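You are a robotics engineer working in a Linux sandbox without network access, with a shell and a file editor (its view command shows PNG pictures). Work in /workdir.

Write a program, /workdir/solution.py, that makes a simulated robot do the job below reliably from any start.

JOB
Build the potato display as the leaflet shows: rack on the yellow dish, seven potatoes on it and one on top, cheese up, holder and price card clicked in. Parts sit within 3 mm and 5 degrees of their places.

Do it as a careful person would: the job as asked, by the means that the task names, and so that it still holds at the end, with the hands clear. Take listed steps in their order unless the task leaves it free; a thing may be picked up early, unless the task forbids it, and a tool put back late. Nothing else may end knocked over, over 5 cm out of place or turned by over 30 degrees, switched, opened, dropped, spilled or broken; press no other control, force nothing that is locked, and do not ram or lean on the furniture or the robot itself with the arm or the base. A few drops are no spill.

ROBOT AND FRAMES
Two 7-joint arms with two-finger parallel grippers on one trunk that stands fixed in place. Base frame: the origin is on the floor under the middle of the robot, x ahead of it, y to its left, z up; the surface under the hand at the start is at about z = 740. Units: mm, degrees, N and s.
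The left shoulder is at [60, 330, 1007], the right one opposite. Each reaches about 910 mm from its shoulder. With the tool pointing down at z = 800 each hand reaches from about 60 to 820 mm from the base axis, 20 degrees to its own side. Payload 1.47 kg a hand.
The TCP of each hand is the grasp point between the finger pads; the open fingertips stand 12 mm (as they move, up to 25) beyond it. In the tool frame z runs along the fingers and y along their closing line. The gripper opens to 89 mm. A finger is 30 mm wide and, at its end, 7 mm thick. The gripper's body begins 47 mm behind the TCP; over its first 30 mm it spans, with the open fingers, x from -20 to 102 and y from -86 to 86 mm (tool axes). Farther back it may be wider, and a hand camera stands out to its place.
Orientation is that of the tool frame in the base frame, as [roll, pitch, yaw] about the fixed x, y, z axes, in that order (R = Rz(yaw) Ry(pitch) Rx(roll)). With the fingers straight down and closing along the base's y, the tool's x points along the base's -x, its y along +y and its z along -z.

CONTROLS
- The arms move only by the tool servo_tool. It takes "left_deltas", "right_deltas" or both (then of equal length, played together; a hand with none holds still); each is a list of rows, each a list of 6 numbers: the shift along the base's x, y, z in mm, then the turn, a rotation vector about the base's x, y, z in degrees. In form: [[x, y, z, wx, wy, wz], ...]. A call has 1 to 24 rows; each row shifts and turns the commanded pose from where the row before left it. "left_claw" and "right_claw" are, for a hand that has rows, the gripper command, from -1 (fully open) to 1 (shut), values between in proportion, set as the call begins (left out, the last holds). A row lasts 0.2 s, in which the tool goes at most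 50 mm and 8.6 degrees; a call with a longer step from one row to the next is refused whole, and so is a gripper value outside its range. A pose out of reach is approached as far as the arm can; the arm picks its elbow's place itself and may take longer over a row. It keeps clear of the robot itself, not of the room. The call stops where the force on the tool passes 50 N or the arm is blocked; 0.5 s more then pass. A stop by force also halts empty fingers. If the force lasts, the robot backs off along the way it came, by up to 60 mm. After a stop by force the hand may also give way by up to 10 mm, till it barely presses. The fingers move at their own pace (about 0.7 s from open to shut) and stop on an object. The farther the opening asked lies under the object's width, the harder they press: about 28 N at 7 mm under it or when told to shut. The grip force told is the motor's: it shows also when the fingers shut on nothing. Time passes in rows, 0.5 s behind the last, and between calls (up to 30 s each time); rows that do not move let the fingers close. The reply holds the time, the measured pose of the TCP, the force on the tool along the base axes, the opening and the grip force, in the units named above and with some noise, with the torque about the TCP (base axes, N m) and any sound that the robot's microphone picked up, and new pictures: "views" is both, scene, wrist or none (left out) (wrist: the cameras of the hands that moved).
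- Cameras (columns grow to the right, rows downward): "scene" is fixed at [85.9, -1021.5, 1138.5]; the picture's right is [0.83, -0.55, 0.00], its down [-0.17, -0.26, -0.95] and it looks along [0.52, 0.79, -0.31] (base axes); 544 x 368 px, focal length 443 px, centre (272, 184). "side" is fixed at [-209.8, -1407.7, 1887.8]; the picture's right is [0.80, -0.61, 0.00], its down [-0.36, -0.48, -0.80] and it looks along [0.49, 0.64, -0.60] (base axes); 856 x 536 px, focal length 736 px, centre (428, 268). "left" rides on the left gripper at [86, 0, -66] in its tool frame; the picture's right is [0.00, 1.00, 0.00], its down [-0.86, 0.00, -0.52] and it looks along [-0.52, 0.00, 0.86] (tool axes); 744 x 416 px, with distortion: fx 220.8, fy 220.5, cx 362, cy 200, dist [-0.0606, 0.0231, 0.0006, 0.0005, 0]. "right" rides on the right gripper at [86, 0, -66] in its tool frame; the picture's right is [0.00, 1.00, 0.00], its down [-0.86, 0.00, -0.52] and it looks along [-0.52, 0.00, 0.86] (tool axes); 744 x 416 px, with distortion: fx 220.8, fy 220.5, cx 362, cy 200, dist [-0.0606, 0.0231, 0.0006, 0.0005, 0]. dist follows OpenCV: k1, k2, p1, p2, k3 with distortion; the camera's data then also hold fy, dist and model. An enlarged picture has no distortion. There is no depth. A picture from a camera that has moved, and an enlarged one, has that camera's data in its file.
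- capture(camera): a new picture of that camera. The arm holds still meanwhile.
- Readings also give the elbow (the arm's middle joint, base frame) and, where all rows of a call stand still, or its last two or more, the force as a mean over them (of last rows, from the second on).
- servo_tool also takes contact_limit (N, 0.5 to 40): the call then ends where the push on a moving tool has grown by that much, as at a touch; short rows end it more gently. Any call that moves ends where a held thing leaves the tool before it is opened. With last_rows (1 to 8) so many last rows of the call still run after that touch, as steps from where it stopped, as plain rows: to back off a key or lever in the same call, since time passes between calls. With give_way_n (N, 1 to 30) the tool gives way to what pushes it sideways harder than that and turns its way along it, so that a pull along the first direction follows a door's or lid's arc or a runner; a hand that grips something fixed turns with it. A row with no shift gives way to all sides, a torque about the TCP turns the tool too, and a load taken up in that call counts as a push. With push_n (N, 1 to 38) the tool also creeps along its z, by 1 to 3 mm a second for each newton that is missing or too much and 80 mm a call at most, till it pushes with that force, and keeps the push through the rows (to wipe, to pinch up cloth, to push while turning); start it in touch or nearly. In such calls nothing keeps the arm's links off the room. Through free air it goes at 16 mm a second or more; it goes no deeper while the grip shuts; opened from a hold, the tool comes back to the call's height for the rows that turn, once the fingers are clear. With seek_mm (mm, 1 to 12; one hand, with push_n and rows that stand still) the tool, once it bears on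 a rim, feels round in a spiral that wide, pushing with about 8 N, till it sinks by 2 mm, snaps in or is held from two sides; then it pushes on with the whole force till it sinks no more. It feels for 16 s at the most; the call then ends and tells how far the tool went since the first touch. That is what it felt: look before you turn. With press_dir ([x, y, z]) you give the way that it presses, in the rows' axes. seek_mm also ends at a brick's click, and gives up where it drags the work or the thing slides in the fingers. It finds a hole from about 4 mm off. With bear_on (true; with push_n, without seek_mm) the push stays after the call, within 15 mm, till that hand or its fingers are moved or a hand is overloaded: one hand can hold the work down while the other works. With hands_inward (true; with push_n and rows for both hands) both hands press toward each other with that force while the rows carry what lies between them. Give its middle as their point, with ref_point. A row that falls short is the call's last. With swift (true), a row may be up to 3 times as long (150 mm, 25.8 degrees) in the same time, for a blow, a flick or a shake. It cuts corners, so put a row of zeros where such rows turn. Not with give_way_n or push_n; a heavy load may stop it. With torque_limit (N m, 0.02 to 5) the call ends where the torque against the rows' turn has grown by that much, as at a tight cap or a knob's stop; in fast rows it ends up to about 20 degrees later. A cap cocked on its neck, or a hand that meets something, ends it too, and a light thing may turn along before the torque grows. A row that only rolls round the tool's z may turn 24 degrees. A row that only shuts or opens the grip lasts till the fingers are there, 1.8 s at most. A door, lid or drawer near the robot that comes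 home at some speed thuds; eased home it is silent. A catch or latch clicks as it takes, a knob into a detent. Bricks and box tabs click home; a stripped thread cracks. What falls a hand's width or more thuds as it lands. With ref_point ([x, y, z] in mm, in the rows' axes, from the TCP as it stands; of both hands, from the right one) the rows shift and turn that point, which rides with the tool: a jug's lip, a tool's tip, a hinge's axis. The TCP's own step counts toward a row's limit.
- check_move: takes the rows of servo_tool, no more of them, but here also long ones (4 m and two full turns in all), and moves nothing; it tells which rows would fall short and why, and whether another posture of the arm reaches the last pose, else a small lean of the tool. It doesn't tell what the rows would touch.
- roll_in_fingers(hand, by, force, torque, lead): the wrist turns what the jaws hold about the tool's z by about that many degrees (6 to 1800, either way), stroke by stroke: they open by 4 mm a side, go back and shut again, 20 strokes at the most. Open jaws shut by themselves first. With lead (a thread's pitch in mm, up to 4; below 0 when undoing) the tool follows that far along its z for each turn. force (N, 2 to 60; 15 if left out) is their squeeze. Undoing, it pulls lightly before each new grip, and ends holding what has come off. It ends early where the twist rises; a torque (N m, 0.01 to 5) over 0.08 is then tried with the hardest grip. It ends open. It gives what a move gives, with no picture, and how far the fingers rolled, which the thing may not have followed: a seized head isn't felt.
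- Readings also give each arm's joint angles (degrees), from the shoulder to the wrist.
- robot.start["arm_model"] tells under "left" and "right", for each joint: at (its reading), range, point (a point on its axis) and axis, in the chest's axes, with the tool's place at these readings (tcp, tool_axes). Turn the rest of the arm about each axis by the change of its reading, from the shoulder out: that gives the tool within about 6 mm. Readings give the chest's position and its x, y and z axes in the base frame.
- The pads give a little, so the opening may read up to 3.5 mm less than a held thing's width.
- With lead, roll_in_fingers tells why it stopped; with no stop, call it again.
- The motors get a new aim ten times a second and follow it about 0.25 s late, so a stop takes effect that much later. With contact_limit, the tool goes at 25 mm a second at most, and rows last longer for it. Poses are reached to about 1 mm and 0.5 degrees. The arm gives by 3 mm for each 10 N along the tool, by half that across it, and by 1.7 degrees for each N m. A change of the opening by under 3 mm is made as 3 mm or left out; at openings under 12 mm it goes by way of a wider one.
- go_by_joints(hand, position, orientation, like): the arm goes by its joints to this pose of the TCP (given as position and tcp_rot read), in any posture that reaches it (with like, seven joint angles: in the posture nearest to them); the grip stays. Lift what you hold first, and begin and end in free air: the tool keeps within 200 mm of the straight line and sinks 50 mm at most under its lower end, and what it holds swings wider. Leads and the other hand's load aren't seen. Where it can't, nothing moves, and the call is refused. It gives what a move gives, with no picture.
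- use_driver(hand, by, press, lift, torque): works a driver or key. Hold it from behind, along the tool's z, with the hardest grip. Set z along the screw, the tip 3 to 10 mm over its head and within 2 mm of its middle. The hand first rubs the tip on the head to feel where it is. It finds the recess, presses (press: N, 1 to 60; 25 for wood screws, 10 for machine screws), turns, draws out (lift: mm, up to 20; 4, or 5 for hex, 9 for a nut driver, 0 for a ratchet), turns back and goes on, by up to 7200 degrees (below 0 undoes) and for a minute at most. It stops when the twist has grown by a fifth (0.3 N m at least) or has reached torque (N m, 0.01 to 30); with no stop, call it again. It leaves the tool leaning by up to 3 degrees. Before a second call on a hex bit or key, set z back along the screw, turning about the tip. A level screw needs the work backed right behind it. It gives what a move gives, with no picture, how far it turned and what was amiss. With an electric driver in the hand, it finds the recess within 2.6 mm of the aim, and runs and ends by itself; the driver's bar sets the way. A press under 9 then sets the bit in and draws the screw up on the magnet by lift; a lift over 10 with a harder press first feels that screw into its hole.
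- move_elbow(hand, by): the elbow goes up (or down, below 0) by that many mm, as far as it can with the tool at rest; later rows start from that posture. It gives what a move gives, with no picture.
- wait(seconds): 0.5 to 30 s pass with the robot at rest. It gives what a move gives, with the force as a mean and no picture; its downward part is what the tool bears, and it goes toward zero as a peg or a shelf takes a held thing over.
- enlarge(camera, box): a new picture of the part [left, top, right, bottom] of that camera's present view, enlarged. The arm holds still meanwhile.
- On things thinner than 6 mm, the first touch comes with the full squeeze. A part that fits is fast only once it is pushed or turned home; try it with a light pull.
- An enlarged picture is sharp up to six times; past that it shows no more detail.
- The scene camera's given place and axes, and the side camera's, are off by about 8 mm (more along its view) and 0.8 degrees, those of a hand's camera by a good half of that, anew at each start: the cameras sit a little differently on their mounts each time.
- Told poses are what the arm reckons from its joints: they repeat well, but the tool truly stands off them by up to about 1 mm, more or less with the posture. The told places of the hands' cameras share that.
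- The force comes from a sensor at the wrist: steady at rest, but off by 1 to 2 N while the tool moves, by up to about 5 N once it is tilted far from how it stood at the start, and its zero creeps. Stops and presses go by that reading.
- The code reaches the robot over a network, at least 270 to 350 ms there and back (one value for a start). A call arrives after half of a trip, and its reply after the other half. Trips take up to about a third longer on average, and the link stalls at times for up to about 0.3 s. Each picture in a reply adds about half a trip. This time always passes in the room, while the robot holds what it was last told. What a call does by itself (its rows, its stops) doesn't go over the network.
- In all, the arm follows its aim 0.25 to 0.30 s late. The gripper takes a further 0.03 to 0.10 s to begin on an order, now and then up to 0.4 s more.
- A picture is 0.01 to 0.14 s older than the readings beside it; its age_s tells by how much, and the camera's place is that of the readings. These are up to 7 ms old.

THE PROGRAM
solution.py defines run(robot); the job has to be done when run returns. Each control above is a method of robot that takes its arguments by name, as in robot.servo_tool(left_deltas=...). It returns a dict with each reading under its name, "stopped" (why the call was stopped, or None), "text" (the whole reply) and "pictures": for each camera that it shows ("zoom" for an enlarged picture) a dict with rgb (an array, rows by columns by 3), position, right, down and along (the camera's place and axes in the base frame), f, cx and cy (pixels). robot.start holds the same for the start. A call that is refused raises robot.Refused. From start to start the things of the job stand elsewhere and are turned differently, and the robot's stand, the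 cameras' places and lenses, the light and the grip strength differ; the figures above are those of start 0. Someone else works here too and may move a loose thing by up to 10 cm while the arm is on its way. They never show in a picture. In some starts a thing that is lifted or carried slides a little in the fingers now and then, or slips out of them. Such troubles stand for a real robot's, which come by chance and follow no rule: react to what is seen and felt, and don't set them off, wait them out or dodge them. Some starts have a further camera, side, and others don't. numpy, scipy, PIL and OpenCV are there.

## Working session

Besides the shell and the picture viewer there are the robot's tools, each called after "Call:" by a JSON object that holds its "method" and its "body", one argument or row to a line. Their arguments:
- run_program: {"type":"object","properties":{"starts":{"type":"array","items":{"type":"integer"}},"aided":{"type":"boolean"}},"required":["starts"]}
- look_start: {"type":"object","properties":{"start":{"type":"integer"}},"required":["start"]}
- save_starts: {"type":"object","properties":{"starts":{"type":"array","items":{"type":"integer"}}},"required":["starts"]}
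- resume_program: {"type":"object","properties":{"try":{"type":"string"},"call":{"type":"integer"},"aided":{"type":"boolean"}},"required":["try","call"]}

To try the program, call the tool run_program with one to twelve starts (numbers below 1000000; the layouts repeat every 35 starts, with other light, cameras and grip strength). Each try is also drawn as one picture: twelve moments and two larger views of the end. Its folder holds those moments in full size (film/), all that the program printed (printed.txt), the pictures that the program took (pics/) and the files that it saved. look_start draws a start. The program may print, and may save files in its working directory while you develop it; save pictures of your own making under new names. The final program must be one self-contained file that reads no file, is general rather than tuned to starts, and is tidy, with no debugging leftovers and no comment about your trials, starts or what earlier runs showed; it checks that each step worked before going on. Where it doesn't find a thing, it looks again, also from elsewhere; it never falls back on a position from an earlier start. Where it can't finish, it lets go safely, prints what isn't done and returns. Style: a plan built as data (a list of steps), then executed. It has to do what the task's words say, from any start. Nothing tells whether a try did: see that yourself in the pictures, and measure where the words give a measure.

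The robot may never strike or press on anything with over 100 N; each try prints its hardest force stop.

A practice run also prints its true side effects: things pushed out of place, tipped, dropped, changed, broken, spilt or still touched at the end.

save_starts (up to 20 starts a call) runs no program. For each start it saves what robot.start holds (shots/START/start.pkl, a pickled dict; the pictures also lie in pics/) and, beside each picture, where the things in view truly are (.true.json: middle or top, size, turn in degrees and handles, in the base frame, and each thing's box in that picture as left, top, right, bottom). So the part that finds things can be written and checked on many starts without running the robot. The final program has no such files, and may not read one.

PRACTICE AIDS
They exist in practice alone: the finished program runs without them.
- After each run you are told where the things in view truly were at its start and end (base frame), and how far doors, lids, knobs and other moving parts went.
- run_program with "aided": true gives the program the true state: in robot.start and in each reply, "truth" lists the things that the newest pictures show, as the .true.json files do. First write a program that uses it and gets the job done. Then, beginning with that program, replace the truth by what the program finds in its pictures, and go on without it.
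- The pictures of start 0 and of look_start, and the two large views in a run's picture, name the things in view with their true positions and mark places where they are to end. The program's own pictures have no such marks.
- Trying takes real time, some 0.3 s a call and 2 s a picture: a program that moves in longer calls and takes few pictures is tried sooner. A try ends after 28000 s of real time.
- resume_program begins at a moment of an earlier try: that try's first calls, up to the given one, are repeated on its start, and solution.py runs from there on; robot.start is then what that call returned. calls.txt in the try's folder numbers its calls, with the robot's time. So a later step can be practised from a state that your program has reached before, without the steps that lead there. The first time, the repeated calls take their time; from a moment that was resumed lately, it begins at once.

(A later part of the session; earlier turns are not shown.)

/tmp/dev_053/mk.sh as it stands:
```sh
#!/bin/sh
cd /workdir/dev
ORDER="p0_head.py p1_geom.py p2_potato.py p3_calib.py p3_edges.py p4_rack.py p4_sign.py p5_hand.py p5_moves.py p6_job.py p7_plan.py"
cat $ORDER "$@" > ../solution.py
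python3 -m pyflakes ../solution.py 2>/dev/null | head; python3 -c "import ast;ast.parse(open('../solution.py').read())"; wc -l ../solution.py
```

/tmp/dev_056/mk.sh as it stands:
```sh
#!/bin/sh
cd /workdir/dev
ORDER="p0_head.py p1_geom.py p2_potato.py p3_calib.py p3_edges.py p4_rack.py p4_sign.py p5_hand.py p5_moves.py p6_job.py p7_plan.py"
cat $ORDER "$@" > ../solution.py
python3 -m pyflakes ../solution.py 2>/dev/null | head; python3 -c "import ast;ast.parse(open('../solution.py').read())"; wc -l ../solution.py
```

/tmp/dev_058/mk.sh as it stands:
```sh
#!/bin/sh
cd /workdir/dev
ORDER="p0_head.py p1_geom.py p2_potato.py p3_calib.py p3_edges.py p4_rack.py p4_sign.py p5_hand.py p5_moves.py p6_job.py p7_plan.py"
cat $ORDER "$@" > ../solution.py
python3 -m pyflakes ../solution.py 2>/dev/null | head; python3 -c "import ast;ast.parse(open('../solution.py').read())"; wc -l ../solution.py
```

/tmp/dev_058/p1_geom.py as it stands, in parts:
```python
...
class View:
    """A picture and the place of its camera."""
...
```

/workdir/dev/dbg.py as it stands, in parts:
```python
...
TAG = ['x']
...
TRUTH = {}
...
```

View /tmp/g.png

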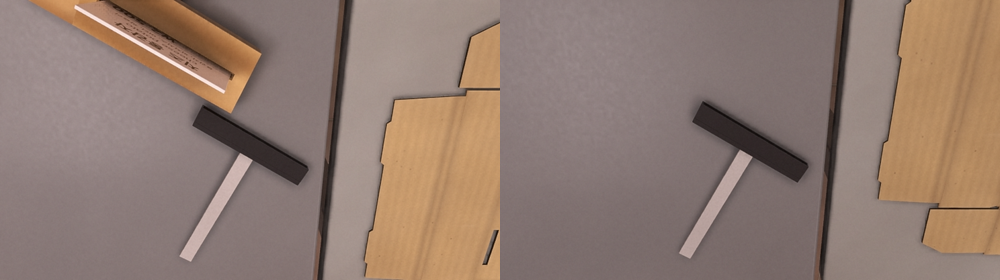

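```bash
cd /workdir/dev; sed -n 90,240p dbg.py; sed -n '/^class View/,$p' p1_geom.py; cat p2_potato.py
```

```text
        try:
            return f(*a, **k)
        finally:
            TAG.pop()
    return g


for _n in ('find_dish', 'find_loose_rack', 'find_block', 'fetch_potato', 'fallen_potato', 'move_aside', 'take_potato', 'take_holder', 'line_up_holder', 'line_up_card', 'recover', 'click_in', 'find_fallen', 'drag', 'pinch_card', 'take_card', 'take_lying_holder', 'pick_up_holder'):
    setattr(Job, _n, _tagged(_n.replace('_', ''), getattr(Job, _n)))


def _told(name, thing):
    f = globals()[name]
    def g(*a, **k):
        DEBUG['share'] = -1
        r = f(*a, **k)
        P = r[0] if isinstance(r, tuple) else r
        extra = (0 if r[1] is None else len(r[1])) if isinstance(r, tuple) else '%.2f' % DEBUG['share']
        if name == 'see_outline' and TAG[-1] in ('finddish', 'findblock', 'findfallen'): return r
        log('   ', TRUTH.get('pic'), name, show(P), extra, brief(true(thing, None if P is None else P[:3, 3])) if thing else '')
        return r
    globals()[name] = g


for _n, _t in (('see_potato', 'cheese potato'), ('see_dish', 'square yellow dish'), ('see_rack', 'potato rack'), ('see_block', 'slotted block'), ('see_outline', None), ('see_lying_card', 'cheese potato price card'), ('see_lying_holder', 'card holder'), ('see_table_edge', None)):
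    _told(_n, _t)

_fd = see_face_down
def see_face_down(*a):
    r = _fd(*a); log('    FACEDOWN', TRUTH.get('pic'), show(r[0]) if r else None, '%.2f' % DEBUG['share'], brief(true('cheese potato', a[1][:3, 3]))); return r
_tp = Job.take_potato
def _take(self, potato, grip):
    log('    GRIP', show(potato), grip.hand.name, grip[1:])
    return _tp(self, potato, grip)
Job.take_potato = _take

_sm = solve_mount
def solve_mount(*a):
    r = _sm(*a); log('    mount', six(r[0]), '%.2f' % r[1]); return r

_sh = Hand.seen_holding
def _seen(self, pose, name):
    before = self.load
    _sh(self, pose, name)
    log('    in hand', name, six(inv(before) @ self.load))
Hand.seen_holding = _seen

_ce = Job.close_enough
def _close(self, pose, place, *a):
    r = _ce(self, pose, place, *a)
    if pose is not None: log('    OFF', TAG[-1], six(inv(place) @ pose), r)
    return r
Job.close_enough = _close

def _tinit(self, complaint):
    Exception.__init__(self, complaint); log('  TROUBLE #%d' % TRUTH.get('n', 0), TAG, complaint)
Trouble.__init__ = _tinit

JOB = [None]
DROPS = []      # (name, condition(hand, pose), extra twist): practice drops, in order
_take2, _follow = Hand.take, Hand.follow
def _take3(self, thing, least, most, name):
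    _take2(self, thing, least, most, name); self.what = name
Hand.take = _take3
def _follow2(self, poses, **o):
    if DROPS and self.load is not None and getattr(self, 'what', None) == DROPS[0][0]:
        for k, p in enumerate(poses):
            if DROPS[0][1](self, p @ self.load):
                d = DROPS.pop(0); w = self.load_width
                _follow(self, poses[:k + 1], **o)
                if len(d) > 2: _follow(self, self.path(self.aim @ self.load @ twist(d[2]) @ inv(self.load), 20, 8, (0, 0, 0)))
                log('  DROP', d[0], show(self.aim @ self.load))
                self.send([[0] * 6] * 2, width=min(OPEN, w + 25)); self.send([[0, 0, 10, 0, 0, 0]] * 3); self.send([[0] * 6], width=max(0, w - 14))
                self.aim = self.pose
                return False
    return _follow(self, poses, **o)
Hand.follow = _follow2
def lifted(h): return lambda hand, p: p[2, 3] - hand.source[2, 3] >= h
def carried(d): return lambda hand, p: apart(p, hand.source) >= d
_init = Job.__init__
def _new(self, robot):
    _init(self, robot); JOB[0] = self; robot.hands.update(left=self.left, right=self.right)
Job.__init__ = _new


def _step(s):
    def act(*a):
        log('ACT', s.name, '#%d %.0fs' % (TRUTH.get('n', 0), TRUTH.get('clock', 0)), 'R', np.round(JOB[0].right.read('joint angles')).astype(int).tolist(), np.round(JOB[0].right.read('elbow')).astype(int).tolist())
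        return s.action(*a)
    def check(*a):
        r = s.check(*a)
        if r: log('DONE', s.name, '#%d %.0fs' % (TRUTH.get('n', 0), TRUTH.get('clock', 0)))
        return r
    return s._replace(check=_tagged(s.check.__name__.replace('_', ''), check), action=_tagged(s.action.__name__.replace('_', ''), act))
PLAN = [_step(s) for s in PLAN]

import pickle as _pk, base64 as _b64, copy as _cp
RESUME = None; EXTRA = {}; KEEP = 99; SHIFT = 0
_co = carry_out
def carry_out(job, step, troubles):
    k = ALL.index(step)
    st = {a: b for a, b in job.__dict__.items() if a not in ('left', 'right') and not isinstance(b, View)}
    for n in ('left', 'right'):
        h = getattr(job, n)
        st[n] = {a: b for a, b in h.__dict__.items() if a not in ('robot', 'reply', 'lens')}
        st[n]['lens'] = {a: b for a, b in h.lens.__dict__.items() if a != 'rgb'}
        st[n]['reply'] = {a: b for a, b in h.reply.items() if a not in ('pictures', 'truth')}
    _pk.dump((k, st), open('state_%02d_call%d.pkl' % (k, TRUTH.get('n', 0)), 'wb'))
    return _co(job, step, troubles)
ALL = list(PLAN)

def _restored(self, robot):
    k, st = _pk.loads(_b64.b64decode(RESUME))
    for n in ('left', 'right'):
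        self.clicked = set(); self.card = None; h = Hand.__new__(Hand); h.heard_snap = False; h.__dict__.update(st[n]); h.robot = robot
        h.lens = View.__new__(View); h.lens.__dict__.update(st[n]['lens']); h.lens.rgb = np.zeros((416, 744, 3))
        st[n] = h
    self.__dict__.update(st); self.__dict__.update(EXTRA); JOB[0] = self; robot.hands.update(left=self.left, right=self.right)

_run = run
def run(robot):
    t = _time.time()
    if RESUME:
        Job.__init__ = _restored
        del PLAN[:_pk.loads(_b64.b64decode(RESUME))[0] + SHIFT]
        del PLAN[KEEP:]
    try:
        _run(Spy(robot))
    except Exception:
        log(_tb.format_exc()); print('CRASH', _tb.format_exc()[-300:])
    log('real %.0f s' % (_time.time() - t))
def once(n, f): return lambda hand, p: len(JOB[0].filled) >= n and f(hand, p)
def tumbles(robot_seed, count, first=0):
    g = np.random.default_rng(robot_seed)
    return [('potato', once(n, lifted(g.uniform(45, 110))), [0, 0, 0, *g.uniform(-22, 22, 2), 0]) for n in sorted(g.integers(first, 8, count))]

_dc = Job.drag_card
def _drag(self, card, stop, spin):
    log('    DRAG to', np.round(stop[:2]), 'spin %.0f' % spin); return _dc(self, card, stop, spin)
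Job.drag_card = _drag
class View:
    """A picture and the place of its camera."""

    def __init__(self, picture, mount=np.eye(4)):
        self.rgb = np.asarray(picture['rgb'])[..., :3].astype(np.float32)
        axes = np.array([picture['right'], picture['down'], picture['along']], float).T
        self.told = frame(Rotation.from_matrix(axes).as_matrix(), picture['position'])
        self.pose = self.told @ mount
        self.focal = np.array([picture['f'], picture.get('fy') or picture['f']], float)
        self.centre = np.array([picture['cx'], picture['cy']], float) - 0.5
        self.lens = np.zeros(5) if picture.get('dist') is None else np.array(picture['dist'], float)

    def project(self, points, camera=None):
        local = apply(inv(self.pose if camera is None else camera), points)
        depth = np.maximum(local[..., 2], 1e-3)
        x, y = np.clip(local[..., 0] / depth, -9, 9), np.clip(local[..., 1] / depth, -9, 9)
        k1, k2, p1, p2, k3 = self.lens
        r2 = x * x + y * y
        gain = 1 + r2 * (k1 + r2 * (k2 + r2 * k3))
        bent = [x * gain + 2 * p1 * x * y + p2 * (r2 + 2 * x * x), y * gain + p1 * (r2 + 2 * y * y) + 2 * p2 * x * y]
        return np.stack(bent, -1) * self.focal + self.centre

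    def rays(self, pixels):
        plain = ((np.asarray(pixels, float) - self.centre) / self.focal).reshape(-1, 1, 2)
        plain = cv2.undistortPointsIter(plain, np.eye(3), self.lens, None, None, (3, 30, 1e-8))
        return np.c_[plain.reshape(-1, 2), np.ones(len(plain))] @ self.pose[:3, :3].T

    def on_plane(self, rays, plane):
        """Where rays from the camera meet the x-y plane of a pose, in that pose's axes."""
        eye, rays = apply(inv(plane), self.pose[:3, 3]), rays @ plane[:3, :3]
        return eye[:2] - rays[:, :2] * eye[2] / rays[:, 2:]

    def scale(self, point):
        """Pixels to the millimetre at a point."""
        return self.focal[0] / max(apply(inv(self.pose), point)[2], 20)

    def sample(self, image, points):
        """The image's values at a 2-D array of points; NaN outside the picture."""
        pixels = np.clip(self.project(points), -9, 9999).astype(np.float32)
        return cv2.remap(image.astype(np.float32), pixels, None, cv2.INTER_LINEAR, borderValue=(np.nan,) * 4)

    def plan(self, image, plane, half, step):
        """The image redrawn on a plane: rows along its x, columns along its y."""
        x, y = (np.arange(-h, h + step / 2, step) for h in half)
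        grid = np.stack([*np.meshgrid(x, y, indexing='ij'), np.zeros((len(x), len(y)))], -1)
        return self.sample(image, apply(plane, grid))


# ---------------------------------------------------------------- seeing potatoes

def find_specks(view, scale):
    """Pixel positions of the dark green specks on cheese; overexposed cheese looks greener than it is."""
    image = cv2.GaussianBlur(view.rgb, (0, 0), max(0.6, 0.16 * scale)) + 4
    size = max(int(4.5 * scale) | 1, 5)
    disc = cv2.getStructuringElement(cv2.MORPH_ELLIPSE, (size, size))
    red, green = (cv2.morphologyEx(image[..., k], cv2.MORPH_CLOSE, disc) for k in (0, 1))
    blue = cv2.blur(image[..., 2], (size, size))
    dark, greenish = 1 - image[..., 0] / red, np.interp(red, (240, 258), (0.9, 0.78)) * green / red
    mask = (dark > 0.24) & (image[..., 1] / image[..., 0] > greenish) & (blue < 0.72 * red) & (red > 45)
    count, labels, stats, _ = cv2.connectedComponentsWithStats(mask.astype(np.uint8))
    label, weight = labels[mask], dark[mask] - 0.15
    total = np.bincount(label, weight, count) + 1e-9
    centres = np.c_[np.bincount(label, weight * columns, count), np.bincount(label, weight * rows, count)]
    area = stats[:, cv2.CC_STAT_AREA] / scale ** 2
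    return (centres / total[:, None])[(area > 0.25) & (area < 20) & (total > 1e-6)]


def vote_shift(view, rays, guess, radius):
    """The shift in the guess's plane that puts most of the pattern on specks, and its votes."""
    bins = 2 * int(radius) + 1
    cells = np.rint(view.on_plane(rays, guess)[:, None] - SPECKS[:, :2]).reshape(-1, 2) + bins // 2
    cells = cells[((cells >= 0) & (cells < bins)).all(1)].astype(int)
    votes = np.bincount(cells @ (bins, 1), minlength=bins ** 2).reshape(bins, bins).astype(np.float32)
    votes = cv2.GaussianBlur(votes, (0, 0), 0.8, borderType=cv2.BORDER_CONSTANT)
    x, y = np.unravel_index(votes.argmax(), votes.shape)
    return votes.max(), shifted(guess, *guess[:3, :2] @ (x - bins // 2, y - bins // 2))


def match_specks(view, pixels, pose, scale):
    """Refines a potato's pose; returns it with the pattern's points and the pixels matched to them."""
    tree = cKDTree(pixels)
    for gate in (2.5, 1.8, 1.2, 0.8, 0.5, 0.4):
        distance, nearest = tree.query(view.project(apply(pose, SPECKS)))
        points, seen = SPECKS[distance < gate * scale], pixels[nearest[distance < gate * scale]]
        if len(points) < 8:
            break

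        def misfit(change):
            error = (view.project(apply(pose @ twist(change), points)) - seen).ravel() / scale
            return np.r_[error, change * 0.02]

        pose = pose @ twist(least_squares(misfit, np.zeros(6), loss='cauchy', f_scale=gate / 3, max_nfev=8).x)
    return pose, points, seen


def see_potato(view, guesses, radius):
    """The pose of the potato near one of the guesses (or None), and the matches that it rests on.

    The guesses come in batches, the likeliest first; a batch is only tried while no good match is found."""
    best, scale = (None, [], None), None
    for batch in guesses:
        if scale is None:
            scale = view.scale(batch[0][:3, 3])
            pixels = find_specks(view, scale)
        if len(pixels) < 14:
            break
        rays = view.rays(pixels)
        for _, start in sorted((vote_shift(view, rays, guess, radius) for guess in batch), key=lambda v: -v[0])[:10]:
            best = max(best, match_specks(view, pixels, start, scale), key=lambda match: len(match[1]))
            if len(best[1]) >= 26:
                return best
    return best if len(best[1]) >= 17 else (None, None, None)


def any_way_round(pose):
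    return [pose @ level(0, 0, 0, yaw) for yaw in range(0, 360, 4)]


def tipped(blob, tilt, headings):
    """Guesses for a potato that has tipped by that much, its cheese looking one of those ways."""
    middle = blob[:3, 3] - (0, 0, 20)
    return [guess for heading in headings
            for guess in any_way_round(frame(turn('z', heading) @ turn('y', tilt), middle) @ level(0, 0, 20))]


def any_way_up(pose):
    """Batches of guesses for a potato whose cheese shows from above."""
    yield any_way_round(pose)
    for tilt in (41, 22, 60):
        yield tipped(pose, tilt, range(0, 360, 20))


def leaning(pose):
    """Guesses for a potato that may have turned a little in the fingers."""
    return nearby(pose, roll=(8, 8), pitch=(18, 6), yaw=(10, 5))


def spot_potatoes(view, height):
    """Rough poses of yellow or brown things as thick as a potato whose tops lie at that height."""
    cast = np.median(view.rgb / (view.rgb.mean(-1, keepdims=True) + 1), (0, 1))
    red, green, blue = np.moveaxis(view.rgb / cast, -1, 0)
    tint = (np.min([red, 1.6 * green, 1.5 * red - 0.5 * green], 0) - blue) / (red + 110)
    mask = cv2.GaussianBlur(np.nan_to_num(table_map(view, tint, height - 12, 2)), (0, 0), 1.5) > 0.13
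    mask = cv2.morphologyEx(mask.astype(np.uint8), cv2.MORPH_CLOSE, (np.hypot(*stencil_axes(8, 2)) < 9).astype(np.uint8))
    depth = cv2.GaussianBlur(2 * cv2.distanceTransform(mask, cv2.DIST_L2, 5), (0, 0), 2)
    return [level(*table_point(row, column, 2), height) for value, row, column in peaks(depth, 60, 23) if value > 11]


def see_face_down(view, blob):
    """A potato that shows only its skin, as four poses that each lean a little another way; or none."""
    angle = np.radians(np.arange(0, 360, 6))
    rim = outline(loop(np.c_[np.c_[np.cos(angle), np.sin(angle)] * POTATO_HALF, 0 * angle]), 50)
    guesses = nearby(shifted(blob, z=-28), x=(12, 3), y=(12, 3), yaw=(90, 10))
    pose = see_outline([(view, rim, woodiness)], guesses, FLAT, gap=3, least=0.12)
    return [] if pose is None else [pose @ level(0, 0, 7, yaw) @ frame(turn('y', 175)) for yaw in (90, 270, 0, 180)]


def find_tray(blobs):
    """The middle of the three rows of potatoes among yellow things, or None."""
    if len(blobs) < 6:
        return None
    middles = np.array([blob[:3, 3] - (x, y, 0) for blob in blobs for x in (-97, 0, 97) for y in (-84, 0, 84)])
    votes = norm(middles[:, None] - middles, axis=-1) < 22
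    best = votes[votes.sum(1).argmax()]
    return level(*middles[best].mean(0)) if best.sum() >= 6 else None
```

```bash
cd /workdir/dev; cat >> dbg.py <<'E'

_vi = View.__init__
def _vinit(self, *a):
    _vi(self, *a); self.pic = TRUTH.get('pic')
View.__init__ = _vinit
_rec, _depth = open('seen.pkl', 'wb'), [0]
def _plain(x):
    if isinstance(x, View): return ('VIEW', x.pic)
    if callable(x): return ('FUNC', 'blackness' if x.__name__ == '<lambda>' else x.__name__)
    if isinstance(x, list) and x and all(isinstance(y, np.ndarray) and y.shape == (4, 4) for y in x): return ('POSES', np.array(x, 'f4'))
    if isinstance(x, list): return [_plain(y) for y in x]
    if isinstance(x, tuple): return tuple(_plain(y) for y in x)
    return x
def _recorded(name):
    f = globals()[name]
    def g(*a, **k):
        if _depth[0]: return f(*a, **k)
        a = [list(x) if hasattr(x, '__next__') else x for x in a]
        _depth[0] += 1
        try: r = f(*a, **k)
        finally: _depth[0] -= 1
        _pk.dump((name, TAG[-1], _plain(a), k, r), _rec); _rec.flush()
        return r
    globals()[name] = g
for _n in ('see_dish', 'see_rack', 'see_lying_rack', 'dish_still_at', 'see_block', 'see_potato', 'see_face_down', 'see_standing_holder', 'see_standing_card', 'see_set_holder', 'see_card_at_bar', 'see_lying_card', 'see_lying_holder', 'see_table_edge', 'see_outline', 'spot_dish', 'spot_rack', 'spot_block', 'spot_potatoes'):
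    _recorded(_n)
E
sed -i 's/self.clicked = set(); self.card = None; h = /self.clicked = set(); self.card = None; self.doubts = collections.Counter(); h = /' dbg.py; ./mk.sh; python3 /tmp/lint.py;  awk 'length>124' p[0-9]*.py; ./mk.sh dbg.py
```

```text
2174 ../solution.py
once: ['run']
long >130: 0  >120: 17 124
no docstring: ['__init__', 'project', '__init__', '__init__', 'card_sits']
2429 ../solution.py
```

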